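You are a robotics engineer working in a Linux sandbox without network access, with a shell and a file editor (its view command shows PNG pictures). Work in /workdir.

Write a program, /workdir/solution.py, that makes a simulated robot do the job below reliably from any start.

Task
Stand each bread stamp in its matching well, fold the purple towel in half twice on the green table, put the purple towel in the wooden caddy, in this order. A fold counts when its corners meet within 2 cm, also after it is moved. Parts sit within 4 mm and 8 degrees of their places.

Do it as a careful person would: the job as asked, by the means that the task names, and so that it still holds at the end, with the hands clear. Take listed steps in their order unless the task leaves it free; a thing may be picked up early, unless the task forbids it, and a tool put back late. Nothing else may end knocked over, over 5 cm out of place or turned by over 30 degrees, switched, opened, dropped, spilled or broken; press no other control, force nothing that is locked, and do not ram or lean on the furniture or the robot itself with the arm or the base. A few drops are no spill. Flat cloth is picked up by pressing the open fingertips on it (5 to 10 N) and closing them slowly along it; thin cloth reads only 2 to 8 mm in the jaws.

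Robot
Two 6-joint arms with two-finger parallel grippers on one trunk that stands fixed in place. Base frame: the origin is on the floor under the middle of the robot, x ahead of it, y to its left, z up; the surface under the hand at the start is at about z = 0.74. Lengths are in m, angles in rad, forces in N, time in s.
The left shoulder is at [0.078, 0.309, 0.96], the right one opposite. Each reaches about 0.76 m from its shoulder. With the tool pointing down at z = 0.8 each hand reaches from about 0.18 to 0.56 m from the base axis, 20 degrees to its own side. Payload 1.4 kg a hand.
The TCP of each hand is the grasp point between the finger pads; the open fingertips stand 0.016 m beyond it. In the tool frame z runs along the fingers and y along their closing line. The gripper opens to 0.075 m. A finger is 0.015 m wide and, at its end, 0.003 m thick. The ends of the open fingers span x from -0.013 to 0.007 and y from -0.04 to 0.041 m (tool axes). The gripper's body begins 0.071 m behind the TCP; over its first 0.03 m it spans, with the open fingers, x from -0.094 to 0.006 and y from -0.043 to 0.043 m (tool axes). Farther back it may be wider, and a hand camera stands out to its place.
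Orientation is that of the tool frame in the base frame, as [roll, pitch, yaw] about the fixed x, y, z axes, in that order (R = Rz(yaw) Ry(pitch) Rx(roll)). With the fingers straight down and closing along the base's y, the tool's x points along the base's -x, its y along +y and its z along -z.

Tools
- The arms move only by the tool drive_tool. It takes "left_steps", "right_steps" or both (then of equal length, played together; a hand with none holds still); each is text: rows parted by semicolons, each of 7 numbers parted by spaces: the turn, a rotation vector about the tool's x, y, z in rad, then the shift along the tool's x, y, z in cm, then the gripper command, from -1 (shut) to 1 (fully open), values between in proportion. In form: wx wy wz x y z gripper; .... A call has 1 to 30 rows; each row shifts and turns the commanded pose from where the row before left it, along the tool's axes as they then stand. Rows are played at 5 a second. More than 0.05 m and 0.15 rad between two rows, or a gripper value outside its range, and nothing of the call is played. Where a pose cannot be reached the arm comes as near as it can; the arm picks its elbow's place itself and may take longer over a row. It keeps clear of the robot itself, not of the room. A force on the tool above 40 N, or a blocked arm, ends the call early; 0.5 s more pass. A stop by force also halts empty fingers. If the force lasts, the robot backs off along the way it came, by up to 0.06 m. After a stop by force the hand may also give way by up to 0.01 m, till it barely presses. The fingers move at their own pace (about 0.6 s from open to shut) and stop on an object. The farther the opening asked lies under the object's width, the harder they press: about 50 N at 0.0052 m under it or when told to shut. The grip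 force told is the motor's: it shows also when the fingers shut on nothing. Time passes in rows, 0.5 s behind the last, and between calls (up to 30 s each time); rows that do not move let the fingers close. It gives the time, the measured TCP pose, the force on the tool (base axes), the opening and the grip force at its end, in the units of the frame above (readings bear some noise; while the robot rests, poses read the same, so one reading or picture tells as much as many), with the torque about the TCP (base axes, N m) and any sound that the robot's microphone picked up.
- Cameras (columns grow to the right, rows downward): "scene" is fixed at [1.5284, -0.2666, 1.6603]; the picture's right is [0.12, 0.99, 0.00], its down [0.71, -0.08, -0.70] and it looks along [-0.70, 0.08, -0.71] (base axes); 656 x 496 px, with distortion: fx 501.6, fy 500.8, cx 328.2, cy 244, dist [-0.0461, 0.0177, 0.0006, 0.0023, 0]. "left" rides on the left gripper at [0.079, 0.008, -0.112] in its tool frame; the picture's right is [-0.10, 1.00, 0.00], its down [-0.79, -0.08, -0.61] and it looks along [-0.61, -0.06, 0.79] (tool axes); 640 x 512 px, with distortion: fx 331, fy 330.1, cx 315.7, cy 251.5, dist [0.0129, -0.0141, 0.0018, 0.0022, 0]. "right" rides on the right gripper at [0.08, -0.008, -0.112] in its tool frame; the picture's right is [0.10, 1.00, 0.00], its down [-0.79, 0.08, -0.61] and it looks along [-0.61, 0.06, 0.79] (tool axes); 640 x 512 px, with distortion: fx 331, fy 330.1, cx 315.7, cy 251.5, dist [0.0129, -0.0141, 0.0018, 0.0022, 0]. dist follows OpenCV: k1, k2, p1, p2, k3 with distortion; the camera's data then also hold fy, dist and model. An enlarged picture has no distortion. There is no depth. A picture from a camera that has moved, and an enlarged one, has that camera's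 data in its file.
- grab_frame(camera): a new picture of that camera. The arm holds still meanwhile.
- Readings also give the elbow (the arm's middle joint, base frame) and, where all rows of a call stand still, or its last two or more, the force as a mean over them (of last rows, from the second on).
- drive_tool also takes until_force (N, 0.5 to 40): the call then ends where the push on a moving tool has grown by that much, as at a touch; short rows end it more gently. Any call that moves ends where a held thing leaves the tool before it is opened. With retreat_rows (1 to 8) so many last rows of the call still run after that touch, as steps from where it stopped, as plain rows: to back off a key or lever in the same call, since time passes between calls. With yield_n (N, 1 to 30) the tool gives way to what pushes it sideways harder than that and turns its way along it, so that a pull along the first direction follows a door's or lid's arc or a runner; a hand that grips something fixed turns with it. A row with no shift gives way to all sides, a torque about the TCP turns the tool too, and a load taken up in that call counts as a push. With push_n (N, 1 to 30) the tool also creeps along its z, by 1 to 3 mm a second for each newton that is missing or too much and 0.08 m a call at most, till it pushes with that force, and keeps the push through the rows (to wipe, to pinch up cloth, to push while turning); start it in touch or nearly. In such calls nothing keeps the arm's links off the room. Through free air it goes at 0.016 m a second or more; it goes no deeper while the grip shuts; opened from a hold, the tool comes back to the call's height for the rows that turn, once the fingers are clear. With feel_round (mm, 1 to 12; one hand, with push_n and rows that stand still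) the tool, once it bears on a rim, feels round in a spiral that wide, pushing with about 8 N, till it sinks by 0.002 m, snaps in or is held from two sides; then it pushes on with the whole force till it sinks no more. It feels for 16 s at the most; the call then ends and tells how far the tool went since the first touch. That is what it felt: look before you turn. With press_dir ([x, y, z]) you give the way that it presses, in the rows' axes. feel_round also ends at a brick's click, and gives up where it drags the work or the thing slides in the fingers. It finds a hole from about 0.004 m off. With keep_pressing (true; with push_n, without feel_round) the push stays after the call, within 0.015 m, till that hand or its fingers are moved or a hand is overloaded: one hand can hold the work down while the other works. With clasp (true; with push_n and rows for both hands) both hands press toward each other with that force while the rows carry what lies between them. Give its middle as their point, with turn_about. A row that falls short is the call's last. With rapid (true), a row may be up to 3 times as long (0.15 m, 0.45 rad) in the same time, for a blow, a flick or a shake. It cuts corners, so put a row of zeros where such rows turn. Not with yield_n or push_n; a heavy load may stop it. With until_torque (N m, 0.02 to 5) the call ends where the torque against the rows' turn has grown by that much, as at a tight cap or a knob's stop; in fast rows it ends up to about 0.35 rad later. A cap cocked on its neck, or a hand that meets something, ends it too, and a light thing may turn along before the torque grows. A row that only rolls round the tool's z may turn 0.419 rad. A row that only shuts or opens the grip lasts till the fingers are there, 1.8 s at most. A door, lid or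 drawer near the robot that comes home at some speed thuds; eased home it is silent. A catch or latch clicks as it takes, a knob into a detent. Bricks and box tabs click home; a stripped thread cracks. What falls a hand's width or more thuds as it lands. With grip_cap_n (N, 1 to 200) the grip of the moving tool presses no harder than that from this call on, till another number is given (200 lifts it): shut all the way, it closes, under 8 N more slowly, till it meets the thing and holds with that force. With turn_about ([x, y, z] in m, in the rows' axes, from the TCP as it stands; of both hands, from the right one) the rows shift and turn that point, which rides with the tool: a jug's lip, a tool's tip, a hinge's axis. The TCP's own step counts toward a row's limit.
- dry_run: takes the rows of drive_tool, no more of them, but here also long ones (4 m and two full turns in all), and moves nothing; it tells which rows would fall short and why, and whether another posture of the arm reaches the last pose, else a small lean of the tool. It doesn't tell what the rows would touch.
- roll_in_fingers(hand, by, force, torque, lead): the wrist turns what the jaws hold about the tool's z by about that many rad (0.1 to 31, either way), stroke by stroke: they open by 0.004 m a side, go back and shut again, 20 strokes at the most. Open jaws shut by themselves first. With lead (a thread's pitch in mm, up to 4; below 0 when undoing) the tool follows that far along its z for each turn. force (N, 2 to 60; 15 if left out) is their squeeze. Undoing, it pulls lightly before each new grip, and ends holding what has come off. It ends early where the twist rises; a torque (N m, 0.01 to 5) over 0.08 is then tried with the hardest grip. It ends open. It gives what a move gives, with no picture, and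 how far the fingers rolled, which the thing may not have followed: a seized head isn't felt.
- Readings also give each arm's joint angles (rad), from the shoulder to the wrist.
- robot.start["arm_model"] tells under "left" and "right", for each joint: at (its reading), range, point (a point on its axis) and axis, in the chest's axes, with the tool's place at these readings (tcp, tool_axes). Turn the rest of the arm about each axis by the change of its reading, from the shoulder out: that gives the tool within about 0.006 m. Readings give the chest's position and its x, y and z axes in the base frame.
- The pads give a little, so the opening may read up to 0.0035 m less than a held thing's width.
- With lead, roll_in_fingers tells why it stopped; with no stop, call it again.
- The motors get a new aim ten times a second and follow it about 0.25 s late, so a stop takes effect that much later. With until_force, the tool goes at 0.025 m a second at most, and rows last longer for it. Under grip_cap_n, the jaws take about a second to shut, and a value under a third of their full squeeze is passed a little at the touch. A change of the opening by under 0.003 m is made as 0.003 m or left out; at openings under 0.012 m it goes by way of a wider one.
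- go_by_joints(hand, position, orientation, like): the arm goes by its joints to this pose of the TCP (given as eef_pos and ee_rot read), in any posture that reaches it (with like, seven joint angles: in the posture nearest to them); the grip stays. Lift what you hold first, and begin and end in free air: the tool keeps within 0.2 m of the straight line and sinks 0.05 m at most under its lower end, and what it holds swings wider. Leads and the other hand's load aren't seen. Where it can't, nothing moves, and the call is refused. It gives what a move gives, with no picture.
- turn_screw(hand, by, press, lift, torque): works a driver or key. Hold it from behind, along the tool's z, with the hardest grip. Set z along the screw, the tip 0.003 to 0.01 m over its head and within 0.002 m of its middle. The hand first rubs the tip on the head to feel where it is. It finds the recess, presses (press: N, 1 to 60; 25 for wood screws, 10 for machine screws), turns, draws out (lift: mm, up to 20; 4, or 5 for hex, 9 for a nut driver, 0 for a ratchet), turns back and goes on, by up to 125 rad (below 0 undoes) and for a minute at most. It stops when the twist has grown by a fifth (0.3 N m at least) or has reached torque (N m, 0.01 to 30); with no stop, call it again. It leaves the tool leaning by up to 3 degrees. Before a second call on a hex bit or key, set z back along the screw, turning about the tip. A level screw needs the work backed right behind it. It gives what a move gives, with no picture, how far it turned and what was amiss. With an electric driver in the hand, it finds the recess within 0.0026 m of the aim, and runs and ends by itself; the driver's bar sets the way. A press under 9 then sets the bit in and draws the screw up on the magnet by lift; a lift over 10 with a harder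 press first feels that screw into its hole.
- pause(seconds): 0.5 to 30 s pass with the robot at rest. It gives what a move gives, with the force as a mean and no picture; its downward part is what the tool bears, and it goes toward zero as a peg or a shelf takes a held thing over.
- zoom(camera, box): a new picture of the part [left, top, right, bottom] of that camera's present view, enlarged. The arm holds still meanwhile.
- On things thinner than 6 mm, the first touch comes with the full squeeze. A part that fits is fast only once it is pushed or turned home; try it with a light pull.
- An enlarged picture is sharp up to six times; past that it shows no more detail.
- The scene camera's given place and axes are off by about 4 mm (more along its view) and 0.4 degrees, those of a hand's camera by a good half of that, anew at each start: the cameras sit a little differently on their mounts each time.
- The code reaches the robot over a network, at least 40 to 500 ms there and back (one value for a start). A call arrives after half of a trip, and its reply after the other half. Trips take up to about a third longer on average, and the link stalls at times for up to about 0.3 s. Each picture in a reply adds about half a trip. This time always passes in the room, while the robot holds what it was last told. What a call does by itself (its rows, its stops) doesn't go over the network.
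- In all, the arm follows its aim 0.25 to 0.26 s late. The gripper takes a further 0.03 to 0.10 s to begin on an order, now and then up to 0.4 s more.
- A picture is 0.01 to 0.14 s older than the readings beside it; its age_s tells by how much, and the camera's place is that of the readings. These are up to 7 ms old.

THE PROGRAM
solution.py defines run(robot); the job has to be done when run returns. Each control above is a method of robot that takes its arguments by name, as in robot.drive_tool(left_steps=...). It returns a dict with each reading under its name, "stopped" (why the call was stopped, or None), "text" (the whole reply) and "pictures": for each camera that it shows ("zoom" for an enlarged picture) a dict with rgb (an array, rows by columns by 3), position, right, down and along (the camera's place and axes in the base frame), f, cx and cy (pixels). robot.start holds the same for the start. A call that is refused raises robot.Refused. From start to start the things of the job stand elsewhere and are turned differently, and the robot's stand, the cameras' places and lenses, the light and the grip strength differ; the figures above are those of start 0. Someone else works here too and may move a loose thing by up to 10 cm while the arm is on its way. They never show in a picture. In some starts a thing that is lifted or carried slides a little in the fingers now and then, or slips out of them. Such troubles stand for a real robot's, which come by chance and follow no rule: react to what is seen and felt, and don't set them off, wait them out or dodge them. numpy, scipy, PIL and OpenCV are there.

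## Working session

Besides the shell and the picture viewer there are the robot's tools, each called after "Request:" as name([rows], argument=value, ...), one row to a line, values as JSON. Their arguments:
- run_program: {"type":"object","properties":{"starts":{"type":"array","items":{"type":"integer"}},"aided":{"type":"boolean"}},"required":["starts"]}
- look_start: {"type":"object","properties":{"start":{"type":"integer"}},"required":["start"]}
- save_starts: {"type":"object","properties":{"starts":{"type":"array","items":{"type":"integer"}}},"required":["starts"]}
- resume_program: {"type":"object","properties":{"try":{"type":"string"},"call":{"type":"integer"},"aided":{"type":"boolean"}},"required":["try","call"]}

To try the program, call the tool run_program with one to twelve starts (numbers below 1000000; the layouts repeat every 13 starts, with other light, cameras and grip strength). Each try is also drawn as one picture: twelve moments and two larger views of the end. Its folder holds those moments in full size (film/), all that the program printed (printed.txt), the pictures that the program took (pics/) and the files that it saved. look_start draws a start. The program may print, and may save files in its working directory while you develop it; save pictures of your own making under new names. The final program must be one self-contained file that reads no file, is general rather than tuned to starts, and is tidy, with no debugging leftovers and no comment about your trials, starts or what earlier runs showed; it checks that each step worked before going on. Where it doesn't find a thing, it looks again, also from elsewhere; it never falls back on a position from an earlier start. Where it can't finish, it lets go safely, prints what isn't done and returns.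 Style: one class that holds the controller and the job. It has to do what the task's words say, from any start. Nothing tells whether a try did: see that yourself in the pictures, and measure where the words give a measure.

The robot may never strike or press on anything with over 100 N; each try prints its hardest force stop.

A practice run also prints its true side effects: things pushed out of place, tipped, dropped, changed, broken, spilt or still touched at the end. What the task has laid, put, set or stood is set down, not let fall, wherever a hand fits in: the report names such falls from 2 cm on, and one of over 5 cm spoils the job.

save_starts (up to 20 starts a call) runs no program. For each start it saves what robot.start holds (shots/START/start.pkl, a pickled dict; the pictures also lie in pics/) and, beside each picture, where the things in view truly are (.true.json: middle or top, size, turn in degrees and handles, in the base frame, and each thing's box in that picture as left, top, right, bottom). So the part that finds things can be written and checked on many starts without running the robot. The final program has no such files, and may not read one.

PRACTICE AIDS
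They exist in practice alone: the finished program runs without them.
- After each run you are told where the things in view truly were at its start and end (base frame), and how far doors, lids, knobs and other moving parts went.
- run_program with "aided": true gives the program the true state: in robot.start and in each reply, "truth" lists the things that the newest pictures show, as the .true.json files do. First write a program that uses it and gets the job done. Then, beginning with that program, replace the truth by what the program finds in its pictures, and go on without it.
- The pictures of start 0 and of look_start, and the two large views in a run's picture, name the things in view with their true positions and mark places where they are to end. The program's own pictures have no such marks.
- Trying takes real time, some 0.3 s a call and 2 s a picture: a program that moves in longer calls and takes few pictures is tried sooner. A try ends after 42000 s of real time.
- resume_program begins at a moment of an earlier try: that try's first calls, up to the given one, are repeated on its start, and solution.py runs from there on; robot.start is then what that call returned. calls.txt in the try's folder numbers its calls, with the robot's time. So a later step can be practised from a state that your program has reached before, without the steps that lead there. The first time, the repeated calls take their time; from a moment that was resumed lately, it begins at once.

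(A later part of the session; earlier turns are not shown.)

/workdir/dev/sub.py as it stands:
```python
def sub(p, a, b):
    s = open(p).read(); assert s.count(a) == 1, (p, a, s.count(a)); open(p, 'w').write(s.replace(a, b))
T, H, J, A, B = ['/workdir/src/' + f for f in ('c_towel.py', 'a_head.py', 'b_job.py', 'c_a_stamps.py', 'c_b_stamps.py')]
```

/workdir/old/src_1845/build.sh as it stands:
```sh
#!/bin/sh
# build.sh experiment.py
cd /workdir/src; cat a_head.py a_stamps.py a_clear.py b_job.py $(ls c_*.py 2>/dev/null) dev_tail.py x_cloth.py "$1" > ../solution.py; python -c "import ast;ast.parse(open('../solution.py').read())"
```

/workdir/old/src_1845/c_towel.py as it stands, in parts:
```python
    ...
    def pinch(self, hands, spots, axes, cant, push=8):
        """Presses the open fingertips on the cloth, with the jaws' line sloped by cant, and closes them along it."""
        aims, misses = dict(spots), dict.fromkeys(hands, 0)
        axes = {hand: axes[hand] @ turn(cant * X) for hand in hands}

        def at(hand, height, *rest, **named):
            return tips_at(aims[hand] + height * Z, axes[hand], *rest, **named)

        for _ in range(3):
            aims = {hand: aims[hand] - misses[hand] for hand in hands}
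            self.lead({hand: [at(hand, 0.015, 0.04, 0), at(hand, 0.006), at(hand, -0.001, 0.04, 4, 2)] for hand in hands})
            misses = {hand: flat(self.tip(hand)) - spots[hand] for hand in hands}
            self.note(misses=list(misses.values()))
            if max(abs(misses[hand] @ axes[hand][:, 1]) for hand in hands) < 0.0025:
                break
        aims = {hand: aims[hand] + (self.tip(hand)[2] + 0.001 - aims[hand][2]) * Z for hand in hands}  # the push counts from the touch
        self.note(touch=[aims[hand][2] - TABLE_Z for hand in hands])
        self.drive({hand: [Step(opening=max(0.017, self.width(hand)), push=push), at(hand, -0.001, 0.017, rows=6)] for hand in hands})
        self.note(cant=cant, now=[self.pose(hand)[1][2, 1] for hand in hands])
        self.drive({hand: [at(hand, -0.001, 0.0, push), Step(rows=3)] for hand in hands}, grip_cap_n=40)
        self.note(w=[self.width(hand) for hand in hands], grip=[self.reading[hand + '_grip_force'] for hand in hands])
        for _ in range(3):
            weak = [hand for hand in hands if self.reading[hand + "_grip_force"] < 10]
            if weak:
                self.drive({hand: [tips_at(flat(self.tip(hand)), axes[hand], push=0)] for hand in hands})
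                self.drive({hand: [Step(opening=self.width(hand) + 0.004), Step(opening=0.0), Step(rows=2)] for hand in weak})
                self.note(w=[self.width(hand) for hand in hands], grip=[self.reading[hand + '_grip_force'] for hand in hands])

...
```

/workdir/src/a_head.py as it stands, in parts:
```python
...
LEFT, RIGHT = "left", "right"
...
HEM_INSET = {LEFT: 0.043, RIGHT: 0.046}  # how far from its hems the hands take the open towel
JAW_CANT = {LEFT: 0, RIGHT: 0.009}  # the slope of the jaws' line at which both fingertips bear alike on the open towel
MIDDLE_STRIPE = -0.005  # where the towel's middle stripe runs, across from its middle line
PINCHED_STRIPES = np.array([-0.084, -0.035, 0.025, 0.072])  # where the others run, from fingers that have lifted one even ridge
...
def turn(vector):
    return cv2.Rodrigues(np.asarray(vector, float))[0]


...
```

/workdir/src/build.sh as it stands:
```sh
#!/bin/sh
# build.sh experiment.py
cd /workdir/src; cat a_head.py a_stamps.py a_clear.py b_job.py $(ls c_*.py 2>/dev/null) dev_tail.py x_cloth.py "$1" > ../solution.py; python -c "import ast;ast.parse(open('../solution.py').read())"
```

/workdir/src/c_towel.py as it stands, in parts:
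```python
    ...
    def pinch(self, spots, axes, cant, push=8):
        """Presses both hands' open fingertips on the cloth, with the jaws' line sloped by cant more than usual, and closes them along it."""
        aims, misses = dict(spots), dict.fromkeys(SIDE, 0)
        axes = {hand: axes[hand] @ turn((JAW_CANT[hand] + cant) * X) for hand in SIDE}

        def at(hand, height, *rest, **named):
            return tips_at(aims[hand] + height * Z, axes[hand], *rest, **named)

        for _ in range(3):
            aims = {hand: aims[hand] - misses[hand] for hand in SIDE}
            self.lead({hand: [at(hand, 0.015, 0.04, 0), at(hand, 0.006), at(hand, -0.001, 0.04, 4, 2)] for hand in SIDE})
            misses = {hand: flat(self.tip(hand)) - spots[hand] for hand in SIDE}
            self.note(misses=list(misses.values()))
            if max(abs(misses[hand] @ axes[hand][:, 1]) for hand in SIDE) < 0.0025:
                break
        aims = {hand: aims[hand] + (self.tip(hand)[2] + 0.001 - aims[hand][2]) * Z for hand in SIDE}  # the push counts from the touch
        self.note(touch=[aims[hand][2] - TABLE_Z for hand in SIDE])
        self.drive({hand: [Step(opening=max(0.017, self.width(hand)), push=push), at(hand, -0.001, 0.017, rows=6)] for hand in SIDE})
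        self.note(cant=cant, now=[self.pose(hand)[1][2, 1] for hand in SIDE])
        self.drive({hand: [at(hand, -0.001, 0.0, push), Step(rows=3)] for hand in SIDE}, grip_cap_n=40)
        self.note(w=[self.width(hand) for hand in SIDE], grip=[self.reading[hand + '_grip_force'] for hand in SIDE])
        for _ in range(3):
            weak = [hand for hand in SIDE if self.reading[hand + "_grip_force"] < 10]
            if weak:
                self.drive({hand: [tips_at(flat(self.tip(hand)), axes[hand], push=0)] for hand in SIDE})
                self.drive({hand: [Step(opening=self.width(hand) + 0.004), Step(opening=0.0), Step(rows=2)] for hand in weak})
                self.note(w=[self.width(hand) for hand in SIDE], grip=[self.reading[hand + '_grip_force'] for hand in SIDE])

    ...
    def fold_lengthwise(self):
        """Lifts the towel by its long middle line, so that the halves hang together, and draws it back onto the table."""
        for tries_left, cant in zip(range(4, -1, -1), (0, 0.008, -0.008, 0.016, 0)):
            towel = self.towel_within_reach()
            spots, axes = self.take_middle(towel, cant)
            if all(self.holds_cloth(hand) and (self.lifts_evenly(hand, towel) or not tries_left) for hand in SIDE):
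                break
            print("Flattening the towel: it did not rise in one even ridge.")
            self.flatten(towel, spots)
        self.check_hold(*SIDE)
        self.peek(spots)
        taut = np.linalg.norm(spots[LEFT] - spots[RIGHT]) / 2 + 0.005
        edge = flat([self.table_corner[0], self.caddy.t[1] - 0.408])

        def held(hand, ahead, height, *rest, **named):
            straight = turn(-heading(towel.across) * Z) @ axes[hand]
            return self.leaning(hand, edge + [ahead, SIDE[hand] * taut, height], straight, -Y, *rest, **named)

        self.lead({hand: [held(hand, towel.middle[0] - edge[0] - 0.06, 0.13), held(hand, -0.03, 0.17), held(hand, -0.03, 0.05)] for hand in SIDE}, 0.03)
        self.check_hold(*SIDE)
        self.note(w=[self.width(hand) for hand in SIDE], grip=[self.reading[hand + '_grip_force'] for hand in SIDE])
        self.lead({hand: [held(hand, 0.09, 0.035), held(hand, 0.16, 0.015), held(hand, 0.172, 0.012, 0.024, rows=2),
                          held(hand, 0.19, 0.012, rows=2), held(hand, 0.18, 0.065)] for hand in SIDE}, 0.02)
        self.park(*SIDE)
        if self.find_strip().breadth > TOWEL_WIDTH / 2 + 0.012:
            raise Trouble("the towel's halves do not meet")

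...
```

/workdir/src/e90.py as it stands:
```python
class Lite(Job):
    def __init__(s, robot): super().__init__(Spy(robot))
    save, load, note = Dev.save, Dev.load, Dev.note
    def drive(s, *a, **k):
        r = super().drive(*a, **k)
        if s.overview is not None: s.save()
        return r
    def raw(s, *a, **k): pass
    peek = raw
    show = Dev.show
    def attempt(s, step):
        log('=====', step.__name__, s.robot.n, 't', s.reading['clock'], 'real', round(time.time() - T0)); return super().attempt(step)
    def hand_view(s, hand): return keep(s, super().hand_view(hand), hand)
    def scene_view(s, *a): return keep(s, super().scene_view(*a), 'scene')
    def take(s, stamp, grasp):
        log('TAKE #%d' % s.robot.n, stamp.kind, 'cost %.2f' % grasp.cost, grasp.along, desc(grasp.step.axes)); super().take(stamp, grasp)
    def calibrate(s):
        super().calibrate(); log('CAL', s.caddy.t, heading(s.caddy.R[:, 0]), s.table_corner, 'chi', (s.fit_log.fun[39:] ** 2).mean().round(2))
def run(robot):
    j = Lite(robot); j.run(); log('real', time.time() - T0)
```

```bash
cd /workdir; python - <<'E'
exec(open('/workdir/dev/sub.py').read())
sub(H, "MIDDLE_STRIPE = ", "JAW_CANT = {LEFT: 0, RIGHT: 0.009}  # the slope of the jaws' line at which both fingertips bear alike on the open towel\nMIDDLE_STRIPE = ")
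sub(T, "axes[hand] @ turn(cant * X)", "axes[hand] @ turn((JAW_CANT[hand] + cant) * X)")
sub(T, "with the jaws' line sloped by cant, and", "with the jaws' line sloped by cant more than usual, and")
sub(T, "(0, -0.01, 0.01, -0.02, 0)):  # both fingertips have to bear", "(0, 0.008, -0.008, 0.016, 0)):")
E
sh src/build.sh e90.py; sed -n '/def colour_chances/,/def towel_points/p' src/a_head.py | grep -n '^def \|"""' | cut -c1-170; ls runs/193_start1049/*state.pkl | xargs -n1 basename | head -24 | tr '\n' ' '; ls dev
```

```text
1:def colour_chances(image):
2:    """How well each pixel suits each colour, from 0 to 1, after balancing the picture on the table's green."""
20:def project(view, points):
25:def rays(view, pixels):
29:def on_level(view, pixels, height):
34:def chance_at(view, colour, pixels):
35:    """The chance of a colour at these pixels; 0 outside the picture."""
41:def cast(view, pixels, bodies):
42:    """Depth, colour and body index (-1: the table) of what these pixels should show."""
66:def outline(view, body):
67:    """Points on a body's rims, level edges and silhouette, and their tangents, in its own frame."""
93:def expected_edges(view, body, others, shading=False):
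94:    """The outline points that should show as a change of colour, or also those with a change of shade only."""
110:def match_edges(edges, reach):
111:    """Where, within reach pixels along its normal, each expected edge is seen, and how surely."""
130:def best_shift(view, body, reach, others=()):
131:    """The shift of the whole outline that suits the colours best, and its score from 0 to 1."""
143:def align(views, body, put, start, spread, reaches, others=()):
144:    """Fits the values with which put() places a body or a camera so that the body's edges lie as seen."""
168:def align_camera(view, body, reach, spread=(0.1, 0.02), others=()):
169:    """Moves a view's camera to where it sees the body as the picture does."""
179:def align_flat(views, body, reaches=(14, 8, 4, 3, 2), others=()):
180:    """Slides and turns a body on the table to where the views show it."""
189:def find_rectangle(view, colours, half, height, others=()):
190:    """Turn and place of the rectangle of these colours and half size that is best ringed by the table."""
207:def fingertip_pixels(views):
208:    """Where a hand's pictures show the ends of its dark open fingers, or None."""
222:def largest_patch(mask):
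227:def table_grid(middle, half, cell, height=0.002):
228:    """Points in rows along y and columns along x around a point of the table."""
233:def from_above(view, grid):
234:    """The chances of the towel's ground, of its stripes and of the table at the points of a grid."""
240:def commonest(lengths):
241:    """The mean of the largest group of lengths that agree within millimetres."""
246:def near_right_corner(view, point):
247:    """The corner of the table that is nearest to the robot and on its right."""
259:def edge_beside(view, point, inward):
260:    """Moves a point that is nearly on the table's edge onto it, if a hand's camera above the table shows enough of the edge."""
268:def towel_points(view, middle, height=0.002, half=(0.35, 0.4), rim=True):
005_state.pkl 007_state.pkl 009_state.pkl 011_state.pkl 013_state.pkl 015_state.pkl 017_state.pkl 019_state.pkl 022_state.pkl 024_state.pkl 026_state.pkl 028_state.pkl 029_state.pkl 030_state.pkl 031_state.pkl 033_state.pkl 034_state.pkl 035_state.pkl 037_state.pkl 039_state.pkl 041_state.pkl 043_state.pkl 044_state.pkl 045_state.pkl a_head_old.py
a_head_v2.py
aim.py
aim2.py
b_job_old.py
b_job_v2.py
base.py
c1.pkl
c1.py
c2.py
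c2_new.pkl
c2_old.pkl
colours.pkl
cv.py
data.py
draw.py
ends.py
f1.py
f2.py
f3.py
f4.py
f5.py
hang.py
hd1.pkl
hd1.py
hd2.py
held_list.py
helds.pkl
hv.py
k1.py
k10.py
k11.py
k12.py
k2.py
k3.py
k4.py
k5.py
k6.py
k7.py
k8.py
k9.py
kin0.py
lib.py
loop.py
m1.py
m10.py
m11.py
m2.py
m3.py
m4.py
m5.py
m6.py
m7.py
m8.py
m9.py
mock.py
mont.py
n1.py
n2.py
n3.py
p1.py
poses.pkl
pv.py
r5.py
r6.py
r7.py
r8.py
r9.py
reach2.py
s1.py
s2.py
s3.py
s4.py
s5.py
s6.py
s7.py
s8.py
sb.py
sight.pkl
stripes.py
stv.py
sub.py
surveys.py
sv1.pkl
sv1.py
sv2.py
sv3.py
sv4.pkl
sv4.py
sv5.py
sv6.py
sv7.py
sv8.py
t_edge.py
top.py
upchk.py
ups.py
util.py
views.py
vis.py
vv.py
w1.pyxargs: basename: terminated by signal 13
```

```bash
cd /workdir; ls; wc -l src/*.py; cat src/c_a_stamps.py
```

```text
dev
log.txt
old
pics
points.txt
runs
shots
solution.py
src
start0
trials.lock
trials.txt
v
    47 src/a_clear.py
   558 src/a_head.py
   115 src/a_stamps.py
   228 src/b_job.py
   111 src/c_a_stamps.py
   255 src/c_b_stamps.py
   443 src/c_towel.py
   137 src/dev_tail.py
    10 src/e66.py
     2 src/e80.py
    10 src/e81.py
     3 src/e82.py
    23 src/e83.py
    23 src/e84.py
    38 src/e85.py
     7 src/e86.py
    29 src/e87.py
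    19 src/e88.py
     5 src/e89.py
    20 src/e90.py
    31 src/e91.py
     4 src/e92.py
    26 src/e93.py
    20 src/e94.py
    23 src/e95.py
    18 src/e96.py
    10 src/release.py
     0 src/x_cloth.py
  2215 total

    # ---- planning the moves of the stamps

    def bodies(self, without=None):
        return [self.caddy, self.board] + [stamp for kind, stamp in self.stamps.items() if kind != without]

    def well(self, kind):
        return placed(self.caddy, WELLS[kind])

    def in_well(self, stamp):
        miss = stamp.t - self.well(stamp.kind)
        return np.hypot(*miss[:2]) < 0.008 and abs(miss[2]) < 0.008 and stamp.R[2, 2] > 0.985

    def pose_costs(self, positions, axes, opening, bodies):
        """How tight, in reach and in space, these poses of the left hand are, along with the ways to and from them."""
        shifts = 0 * Z, 0.03 * Z, 0.03 * backing(axes), HOVER * backing(axes)
        room, gap = np.min([self.room(LEFT, positions + shift, axes) for shift in shifts], 0), np.full(len(axes), 0.02)
        for shift in shifts:
            open_ = (room > 0.03) & (gap > 0.003)
            gap[open_] = np.minimum(gap[open_], hand_gaps((positions + shift)[open_], axes[open_], opening, bodies))
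        wrists = positions - axes @ WRIST_TO_TCP
        jut = (wrists[:, 1] - self.table_corner[1] - TABLE_LENGTH) * (wrists[:, 2] < TABLE_Z + 0.185)  # furniture may stand beside the table
        costs = 4 * (0.25 - room).clip(0) + 150 * (0.011 - gap).clip(0) + 30 * jut.clip(0)
        return np.where((room > 0.03) & (gap > 0.003) & (jut < 0.02), costs, np.inf)

    def grasps(self, stamp):
        """The ways to take a stamp, cheapest first: of each sort, tilt and side the best.

        A firm one suits to stand it up: the jaws lie square to it, and the hand's camera sees it from the side.
        """
        way, stands = stamp.R[:, 2], stamp.R[2, 2] > 0.7
        angles = np.array(list(product(np.radians(np.arange(-35, 65, 3)), np.arange(36) * np.pi / 18)))
        level_axes = np.array([tool_axes(heading(way) + azimuth, tilt) for tilt, azimuth in angles])
        sorts = [(0, 0.066, 0, 0, 0.048, True)]  # cost, place along the stamp and along the fingers, roll about the stamp, opening, firm
        if not stands:
            wide = min(FULL_OPENING, 2 * HEAD_RADIUS[stamp.kind] + 0.02)
            sorts += [(0.3, 0.052, 0, 0, 0.048, True), (0.3, 0.066, 0, 0, 0.07, False), (1, 0.018, 0, 0, wide, False)]
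            sorts += [(cost, along, 0.007, roll, wide, False) for cost, along in ((2, 0.018), (4, 0.011)) for roll in (0, 0.4, -0.4)]
        floor, found = stamp.t[2] + lowest_point(stamp.kind, way), []
        for cost, along, depth, roll, opening, firm in sorts:
            axes = (axes_along(way) if stands else turn(roll * way)) @ level_axes
            positions, skew = placed(stamp, along * Z) - axes @ [-0.003 + 0.7 * depth, 0, depth], abs(np.arcsin(axes[:, :, 1] @ way))
            lowest = floor + 0.002 - 0.016 * axes[:, 2, 2] + abs(axes[:, 2, :2]) @ [0.008, opening / 2]
            positions[:, 2] = np.maximum(positions[:, 2], lowest)
            some = np.flatnonzero((skew < 0.01) & (axes[:, :, 0] @ way < 0.05) if firm else skew < (0.9 if along > 0.03 else 0.4))
            slant = np.arccos(-axes[some, :, 2] @ way) if firm and not stands else angles[some, 0]
            costs = cost + 2 * skew[some] + 0.8 * abs(slant - 0.35) + self.pose_costs(positions[some], axes[some], opening, self.bodies())
            costs += sum(1.0 * ((axes[some] * failed).sum((1, 2)) > 2.9) for failed in self.failed_grasps[stamp.kind])
            groups = angles[some, 0] + 10 * (not stands) * (np.cos(angles[some, 1]) > 0)
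            for group in set(groups[costs < np.inf]):
                best = np.where(groups == group, costs, np.inf).argmin()
                found.append(Record(cost=costs[best], step=Step(positions[some[best]], axes[some[best]], opening), firm=firm, along=along))
        return sorted(found, key=lambda grasp: grasp.cost)

    def placings(self, stamp, step, goals, upright):
        """The cheapest ways to set a stamp, held as by this step, on one of the goals: standing, or else lying."""
        way = stamp.R[:, 2]
        wanted = Z if upright else resting_way(stamp.kind, heading(way))
        spins = np.array([turn(angle * Z) for angle in np.arange(-18, 18) * np.pi / 18] * len(goals))
        turns, goals = spins @ axes_along(wanted) @ axes_along(way).T, np.repeat(goals, 36, 0)
        origins = goals - 0.046 * turns @ way * [1, 1, 0] - lowest_point(stamp.kind, wanted) * Z
        positions, axes = origins + turns @ (step.position - stamp.t), turns @ step.axes
        costs = self.pose_costs(positions, axes, step.opening, self.bodies(stamp.kind))
        costs += 0.15 * abs(self.joints(LEFT, positions, axes) - self.joints(LEFT, *step[:2])).max(1)
        if not upright:  # it should lie well for a firm grasp
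            firm_axes = spins @ tool_axes(heading(way), -0.5)
            costs += self.pose_costs(origins + 0.066 * turns @ way, firm_axes, 0.048, self.bodies(stamp.kind)).clip(0, 8)
        return [Record(cost=costs[i], step=Step(positions[i], axes[i], 0.0), goal=goals[i], stamp=stamp_body(stamp.kind, turns[i] @ stamp.R, origins[i]))
                for i in np.argsort(costs)[:6] if costs[i] < np.inf]

    def free_spots(self, kind):
        """Places on the table, left of the caddy, with room for a stamp and the hand."""
        spots = table_grid(self.table_corner + [0.23, TABLE_LENGTH - 0.235, 0], (0.15, 0.15), 0.03, 0).reshape(-1, 3)
        rings = spots[:, None] + np.array([reach * level(angle) + height * Z for reach in (0, 0.025, 0.05) for angle in range(6) for height in (0.008, 0.02)])
        spots = spots[gaps(rings, self.bodies(kind)).min(1) > 0.006]
        return spots[np.argsort(abs(np.linalg.norm(spots - flat(shoulder(LEFT)), axis=1) - 0.42))[:12]]

    def standing_move(self, stamp, goals):
        """The cheapest move that stands a stamp on one of the goals, or None."""
        best = None
        for grasp in self.grasps(stamp):
            if grasp.firm and (best is None or grasp.cost < best.cost):
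                for placing in self.placings(stamp, grasp.step, goals, True)[:1]:
                    if best is None or grasp.cost + placing.cost < best.cost:
                        best = Record(cost=grasp.cost + placing.cost, stamp=stamp, grasp=grasp, goals=placing.goal[None], upright=True)
        return best

    def fetching_move(self, stamp, spots):
        """The move that lays a stamp where it can best be stood up, or None."""
        choices = [(grasp.cost + placing.cost, grasp) for grasp in self.grasps(stamp)[:8]
                   for placing in self.placings(stamp, grasp.step, spots, False)[:1]]
        cost, grasp = min(choices, key=lambda choice: choice[0], default=(None, None))
        return grasp and Record(cost=cost, stamp=stamp, grasp=grasp, goals=spots, upright=False)

    def move_for(self, stamp, stage):
        """A stamp's move into its well (stage 0), to stand on the table (1) or to lie within easy reach (2)."""
        goals = self.free_spots(stamp.kind) if stage else self.well(stamp.kind)[None]
        move = len(goals) and (self.fetching_move if stage == 2 else self.standing_move)(stamp, goals)
        if move:
            move.cost += 2 * stage - 0.15 * stamp.kind
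        return move

    def next_move(self, stamps):
        """The best move among these stamps; the far wells come first, as nearer stamps would hide them."""
        moves = []
        for stage in range(3):
            if min([move.cost for move in moves], default=np.inf) > 2 * stage:
                moves += filter(None, [self.move_for(stamp, stage) for stamp in stamps if stage < 2 or stamp.R[2, 2] <= 0.7])
        if not moves:
            raise Trouble("there is no way to take the " + " or the ".join(STAMP_NAMES[stamp.kind] for stamp in stamps) + " stamp")
        return min(moves, key=lambda move: move.cost)
```

```bash
cd /workdir; cat src/c_b_stamps.py; cat src/a_clear.py
```

```text
    # ---- handling the stamps

    def follow_caddy(self, scene):
        """Follows the caddy, and the stamps in it, to where a view from the scene camera shows it; returns how far that is."""
        old, moved, seated = self.caddy, Record(**vars(self.caddy)), self.seated()
        shift, score = best_shift(scene, moved, 60, seated)
        if score > 1.2 * best_shift(scene, moved, 2, seated)[1]:
            moved.t = on_level(scene, project(scene, moved.t) + shift, TABLE_Z)
        fit = align_flat([scene], moved, others=seated)
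        self.note(caddy_share=fit.share, moved=moved.t - self.caddy.t, shift=shift, score=score)
        if fit.share < 0.35:
            self.find_caddy()
        elif np.linalg.norm(moved.t - old.t) > 0.002:
            self.caddy = moved
        self.stamps.update({stamp.kind: self.in_its_well(stamp.kind) for stamp in seated})
        return np.linalg.norm(self.caddy.t - old.t)

    def in_its_well(self, kind):
        return stamp_body(kind, np.eye(3), self.well(kind))

    def seated(self):
        return [stamp for stamp in self.stamps.values() if self.in_well(stamp)]

    def within_search(self, points):
        """Whether these points lie over the part of the table where a stamp can be."""
        x, y, _ = np.moveaxis(points - self.table_corner, -1, 0)
        return (x > 0) & (x < 0.62) & (y > TABLE_LENGTH - 0.7) & (y < TABLE_LENGTH)

    def survey(self):
        """Finds the caddy, the board and every stamp; while one is missing, it looks from more sides and at what may be it."""
        self.park(LEFT)
        views = [self.scene_view(placed(self.caddy, np.array([0.04, 0.17, 0.03])), 0.78)]
        self.follow_caddy(views[0])
        self.board = board_body(*find_rectangle(views[0], (BOARD, WHITE, WOOD), (0.16, 0.04), TABLE_Z + 0.01, [self.caddy]))
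        align_flat(views, self.board, others=[self.caddy])
        seated, self.stamps, doubtful = self.seated(), {}, []
        for beside, swerve, least in ((0.15, 1.2, 0.3), (0.15, -0.6, 0.3), (0.3, 0.4, 0.25), (0.05, 1.2, 0.2), (0.2, 0, 0.13)):
            point = max(doubtful, key=lambda stamp: stamp.score).t if doubtful else placed(self.caddy, beside * Y)
            with suppress(Trouble):
                views.append(self.look_at(LEFT, flat(point) + 0.03 * Z, 0.36, 0.4, swerve=swerve))
                self.fix_view(views[-1], seated)
            doubtful = self.pick_out(views, least)
            if len(self.stamps) == len(WELLS):
                break

    def pick_out(self, views, least):
        """Notes the missing stamps that the views show in their wells, or elsewhere with this score; returns the doubtful finds."""
        for view in views:
            view.chance[:WOOD] *= self.within_search(on_level(view, np.indices(view.image.shape[1::-1], float).T, TABLE_Z + 0.03))
        doubtful = []
        for kind in (RED, BLUE, GREEN, WHITE, YELLOW):
            if kind not in self.stamps:
                at_home, others = self.in_its_well(kind), [*self.bodies(), beyond_body(self.table_corner)]
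                score, stamp = score_stamp(views, at_home, others, (3, 2)), find_stamp(views, kind, others, self.within_search)
                self.note(kind=kind, score=stamp.score, seated=score, off=at_home.t - self.well(kind))
                if score > max(0.09, 0.4 * stamp.score) and self.in_well(at_home):
                    self.stamps[kind] = self.in_its_well(kind)
                elif stamp.score > least:
                    let_rest(views, stamp, others)
                    self.stamps[kind] = stamp
                elif stamp.score > 0.06:
                    doubtful.append(stamp)
        return doubtful

    def fix_view(self, view, others=()):
        """Corrects the camera of a hand's picture by the caddy; returns whether that is seen well enough."""
        axes, origin = view.R, view.t
        fit = align_camera(view, self.caddy, 12, (0.015, 0.003), others)
        self.note(caddy=fit.share, count=fit.count, values=fit.values)
        if fit.share < 0.4 or fit.count < 100:
            view.R, view.t = axes, origin
        return view.t is not origin

    def go(self, *steps, pace=0.035):
        self.lead({LEFT: steps}, pace)

    def settle(self, step, back, within):
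        """Brings the tool to a step from a little way back, till it truly rests there.

        The soft joints stop short by their friction, but alike each time that they come the same way.
        """
        for tries in range(4):
            self.go(step._replace(position=step.position + back, rows=2), step, pace=0.015)
            (position, axes), goal = self.pose(LEFT), self.goal[LEFT]
            miss = (position - goal.position) * [1, 1, 0.4]
            if tries > 1 and np.linalg.norm(miss) > 0.01:
                raise Trouble("something is in the left hand's way")
            if tries == 3 or np.linalg.norm(miss) + 0.05 * np.linalg.norm(turn_between(axes, goal.axes)) < within:
                return
            self.trim[LEFT] = self.trim[LEFT] + (0.9 - 0.15 * tries) * (self.joints(LEFT, *goal[:2]) - self.joints(LEFT, position, axes)).clip(-0.04, 0.04)

    def raised(self, step, rise, hand=LEFT):
        """The step moved up, and toward the shoulder as far as the arm's reach asks for."""
        inward = unit(flat(shoulder(hand)) - flat(step.position))
        positions = step.position + rise * (Z + np.arange(0, 2, 0.1)[:, None] * inward)
        return step._replace(position=positions[(self.room(hand, positions, step.axes) > 0.02).argmax()])

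    def travel(self, hand, end):
        """Leads a hand, with the stamp that it may hold, to a step by the lowest way that keeps clear."""
        self.trim[hand], start = np.zeros(6), self.goal[hand]
        end = end._replace(opening=start.opening if end.opening is None else end.opening, push=0.0)
        bodies, routes = self.bodies(self.held and self.held.kind), []
        for top in min(start.position[2], end.position[2]) + np.arange(0.01, 0.2, 0.02):
            up, down = (self.raised(step, max(0, top - step.position[2]), hand) for step in (start, end))
            corners = [start, up, *self.sweep(hand, up, down), end]
            poses = [between(*pair, part) for pair in zip(corners, corners[1:]) for part in np.linspace(0, 1, 7)[1:]]
            positions, axes = np.array([pose.position for pose in poses]), np.array([pose.axes for pose in poses])
            gap = hand_gaps(positions, axes, end.opening if self.held is None else self.width(hand), bodies)
            if self.held:
                gap = np.minimum(gap, gaps(positions[:, None] + stamp_points(self.held) @ axes.transpose(0, 2, 1), bodies).min(1))
            away = np.minimum(*(np.linalg.norm(positions - step.position, axis=1) for step in (start, end)))
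            lack = (np.minimum(0.014, 0.3 * away) - gap).max() + 10 * max(0, -self.room(hand, positions, axes).min())
            routes.append((max(lack, 0) + 0.001 * top, corners))
            if lack <= 0:
                break
        self.note(routes=len(routes), lack=lack)
        self.lead({hand: min(routes, key=lambda route: route[0])[1][1:]}, 0.028 if self.held else 0.04)

    def see_held(self, view):
        """Notes how the stamp sits in the hand, if a picture shows that well enough; returns it as it hangs in the room."""
        pose, others, fits = self.pose(LEFT), self.bodies(self.held.kind), []
        for swing, slide in product((0, 0.2, -0.2, 0.45, -0.45), (0, 0.008, -0.008, 0.017)):
            stamp = carried(self.held, HAND, (pose[0], pose[1] @ turn(swing * Y)))
            stamp.t = stamp.t - slide * stamp.R[:, 2]
            fit = align_stamp([view], stamp, others, (10, 5, 3, 2), 0.002, 0.1)
            fits.append((fit.share * (fit.count > 25) - 0.1 * abs(swing) - 3 * abs(slide), stamp))
            if fits[0][0] > 0.4:
                break
        stamp = max([(0.2, carried(self.held, HAND, pose)), *fits], key=lambda fit: fit[0])[1]
        self.note(held=max(fit[0] for fit in fits), first=fits[0][0], count=fit.count)
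        if self.width(LEFT) < 0.012:
            raise Trouble(f"the {STAMP_NAMES[stamp.kind]} stamp has left the hand")
        self.held = carried(stamp, pose, HAND)
        return stamp

    def take(self, stamp, grasp):
        """Looks at a stamp from close by, grips it where it is now and lifts it."""
        step, others, failed = grasp.step, self.bodies(stamp.kind), self.failed_grasps[stamp.kind]
        failed.append(step.axes)
        self.travel(LEFT, step._replace(position=step.position + HOVER * backing(step.axes)))
        view, seen = self.hand_view(LEFT), stamp_body(stamp.kind, stamp.R, stamp.t)
        seen.t = seen.t + view.R[:, :2] @ best_shift(view, seen, 20, others)[0] / view.K[0, 0] * np.linalg.norm(seen.t - view.t)
        fit = align_stamp([view], seen, others, (6, 4, 2), 0.002, [0.01, 0.01, 0.05])
        self.note(seen=fit.share, count=fit.count, shift=seen.t - stamp.t, way=seen.R[:, 2], novel=novelty([view], seen, others))
        if fit.share < 0.35 / len(failed) or seen.R[:, 2] @ stamp.R[:, 2] < 0.97 or novelty([view], seen, others) < 0.1:
            raise Trouble(f"the {STAMP_NAMES[stamp.kind]} stamp is not where it was")
        self.stamps[stamp.kind] = seen
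        spin = turn(np.cross(stamp.R[:, 2], seen.R[:, 2]))
        position, axes = seen.t + spin @ (step.position - stamp.t), spin @ step.axes
        self.settle(Step(position + 0.012 * backing(axes), axes), 0.03 * backing(axes), 0.003)
        self.go(Step(position - 0.002 * Z))
        self.held = carried(seen, self.pose(LEFT), HAND)
        self.held.t[1] -= placed(self.held, grasp.along * Z)[1]
        self.go(Step(opening=0.0), Step(rows=1))
        if self.width(LEFT) < 0.012:
            self.held = None
            raise Trouble(f"the fingers missed the {STAMP_NAMES[stamp.kind]} stamp")
        self.trim[LEFT] = np.zeros(6)
        self.go(self.raised(self.goal[LEFT], 0.035), pace=0.018)
        failed.pop()

    def put(self, goals, upright, opening):
        """Carries the stamp over one of the goals, aims it there by the hand's picture and sets it down."""
        stamp = self.see_held(self.hand_view(LEFT)) if upright else carried(self.held, HAND, self.pose(LEFT))
        placings = self.placings(stamp, Step(*self.pose(LEFT), opening), goals, upright)
        if not placings:
            raise Trouble(f"the {STAMP_NAMES[stamp.kind]} stamp sits badly in the hand")
        step, goal, into_well = placings[0].step, placings[0].goal, covers(self.caddy, placings[0].goal)
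        rise = 0.023 if into_well else 0.008
        self.travel(LEFT, self.raised(step, rise + 0.012))
        for _ in range(5):
            position, axes = self.pose(LEFT)
            if upright:
                view, up = self.hand_view(LEFT), Z
                stamp = self.see_held(view)
                if into_well:
                    goal, up = self.see_well(view, stamp)
                spin = turn(np.cross(stamp.R[:, 2], up))
                step = Step(goal + spin @ (position - stamp.t), spin @ axes)
                self.note(fix=step.position + rise * Z - position, spin=turn_between(axes, step.axes))
            self.settle(step._replace(position=step.position + rise * Z), 0.02 * Z, 0.0013 if into_well else 0.004)
            if np.linalg.norm(turn_between(axes, step.axes)) < 0.12:
                self.go(Step(step.position + 0.004 * Z), Step(step.position - 0.004 * Z), pace=0.008)
                self.note(over=self.pose(LEFT)[0] - step.position)
                if self.pose(LEFT)[0][2] < step.position[2] + 0.007:
                    return self.release(opening)
                self.go(self.raised(step, rise + 0.015))
        raise Trouble(f"the {STAMP_NAMES[stamp.kind]} stamp does not go down at its place")

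    def see_well(self, view, stamp):
        """The bottom of a stamp's well and the way up from it, as seen from the hand that holds the stamp."""
        fixed = Record(**vars(view))
        if not self.fix_view(fixed, [stamp, *self.bodies(stamp.kind)[1:]]):
            raise Trouble("the caddy is not where it was")
        caddy = carried(self.caddy, (fixed.t, fixed.R), (view.t, view.R))
        return placed(caddy, WELLS[stamp.kind]), caddy.R[:, 2]

    def release(self, opening):
        """Lets go of the stamp, backs off and checks that it stays as it was set."""
        stamp, (position, axes) = carried(self.held, HAND, self.pose(LEFT)), self.goal[LEFT][:2]
        kind, into_well = stamp.kind, np.linalg.norm(stamp.t - self.well(stamp.kind)) < 0.015
        self.stamps[kind], self.held = self.in_its_well(kind) if into_well else stamp, None
        self.go(Step(opening=opening), Step(position + 0.03 * backing(axes)), Step(position + HOVER * backing(axes)), pace=0.018)
        view, stamp, others = self.hand_view(LEFT), Record(**vars(self.stamps[kind])), self.bodies(kind)
        if into_well:
            self.fix_view(view, self.bodies()[1:])
        fit = align_stamp([view], stamp, others, (10, 5, 3, 2), 0.002, 0.05)
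        self.note(left=fit.share, count=fit.count, values=fit.values, well=stamp.t - self.well(kind))
        if fit.share < 0.35 or into_well and not self.in_well(stamp):
            raise Trouble(f"the {STAMP_NAMES[kind]} stamp did not stay as it was set")
        if not into_well:
            let_rest([view], stamp, others)
            self.stamps[kind] = stamp

    def set_stamp_down(self):
        """Puts a stamp that the left hand may still hold on the table, if need be right where it is."""
        for upright in (True, False):
            if self.held and self.width(LEFT) > 0.012:
                with suppress(Trouble):
                    self.put(self.free_spots(self.held.kind), upright, 0.06)
        if self.held and self.width(LEFT) > 0.012:
            height = stamp_points(carried(self.held, HAND, self.pose(LEFT)))[:, 2].min() - TABLE_Z
            with suppress(Trouble):
                self.drive({LEFT: [Step(self.goal[LEFT].position - height * Z)]}, until_force=8)
        self.held = None

    def clear_hand(self, hand):
        """Opens a hand as far as it takes to let go, and lifts it clear."""
        self.trim[hand], step = np.zeros(6), self.goal[hand]
        steps = [Step(opening=max(step.opening, min(FULL_OPENING, self.width(hand) + 0.018)))]
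        if step.position[2] < TABLE_Z + 0.12:
            step = self.raised(step._replace(position=step.position - 0.025 * step.axes[:, 2], opening=None, push=0.0), 0.025, hand)
            steps += [step, self.raised(step, max(0, TABLE_Z + 0.19 - step.position[2]), hand)]
        with suppress(Trouble):
            self.drive({hand: steps}, 0.025)

    def stand_stamps(self):
        """Brings every stamp into its well, and looks at all of them again after a mishap and at the end."""
        for _ in range(4):
            try:
                self.survey()
                if len(self.seated()) == len(WELLS):
                    return self.park(LEFT)
                for _ in range(12):
                    waiting = [stamp for stamp in self.stamps.values() if not self.in_well(stamp)]
                    if waiting:
                        move = self.next_move(waiting)
                        self.take(move.stamp, move.grasp)
                        self.put(move.goals, move.upright, move.grasp.step.opening)
            except Trouble as trouble:
                print(f"Looking again: {trouble}.")
            self.set_stamp_down()
            self.clear_hand(LEFT)
        raise Trouble("not every stamp stands in its well")


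# ---------------------------------------------------------------- keeping clear

def hand_points(opening):
    """Points on the fingers, the gripper's body and the camera, in the tool's frame."""
    points = []
    for z, back, thickness in FINGER_SECTIONS:
        for x, y in product(np.linspace(back, 0.008, int((0.008 - back) / 0.013) + 2), opening / 2 + np.array([0, thickness])):
            points += [(x, y, z), (x, -y, z)]
    points += product(np.linspace(-0.094, 0.006, 8), np.linspace(-0.043, 0.043, 6), [-0.071])
    points += product((-0.094, 0.006), np.linspace(-0.043, 0.043, 6), [-0.087])
    points += product(np.linspace(-0.015, 0.07, 8), (-0.008, 0.008), [-0.117])
    points += [(x, y, z) for x, z in ((0.073, -0.12), (0.092, -0.107), (0.103, -0.124)) for y in (-0.02, -0.007, 0.007, 0.02)]
    return np.array(points)


def stamp_points(stamp):
    """Points on a stamp's surface."""
    rings = [[radius * level(angle) + along * Z for angle in np.arange(12) * np.pi / 6] for radius, along in stamp_profile(stamp.kind)]
    return placed(stamp, np.vstack([rings[i] for i in (1, 3, 6, 8, 10)]))


def gaps(points, bodies):
    """Roughly how far points stay from the table and from these bodies, up to 2 cm."""
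    gap = np.minimum(points[..., 2] - TABLE_Z, 0.02)
    for body in bodies:
        near = points[..., 2] < body.t[2] + (0.05 if len(body.boxes) else 0.115)
        local = (points[near] - body.t) @ body.R
        if len(body.boxes):
            found = np.maximum(body.boxes[:, :3] - local[:, None], local[:, None] - body.boxes[:, 3:6]).max(2).min(1)
        else:
            radius, along = stamp_profile(body.kind)[1:-1].T
            found = np.maximum(np.hypot(*local.T[:2]) - np.interp(local[:, 2], along, radius), abs(local[:, 2] - 0.046) - 0.046)
        gap[near] = np.minimum(gap[near], found)
    return gap


def hand_gaps(positions, axes, opening, bodies):
    """How far the hand stays from everything at each pose; its fingertips may come down to what a thing lies on."""
    points = hand_points(opening)
    return gaps(positions[:, None] + points @ axes.transpose(0, 2, 1) + 0.01 * (points[:, 2:] > -0.015) * Z, bodies).min(1)


def backing(axes):
    """The way along which the open fingers leave a stamp, and come to it."""
    return unit(Z - axes[..., 2])
```

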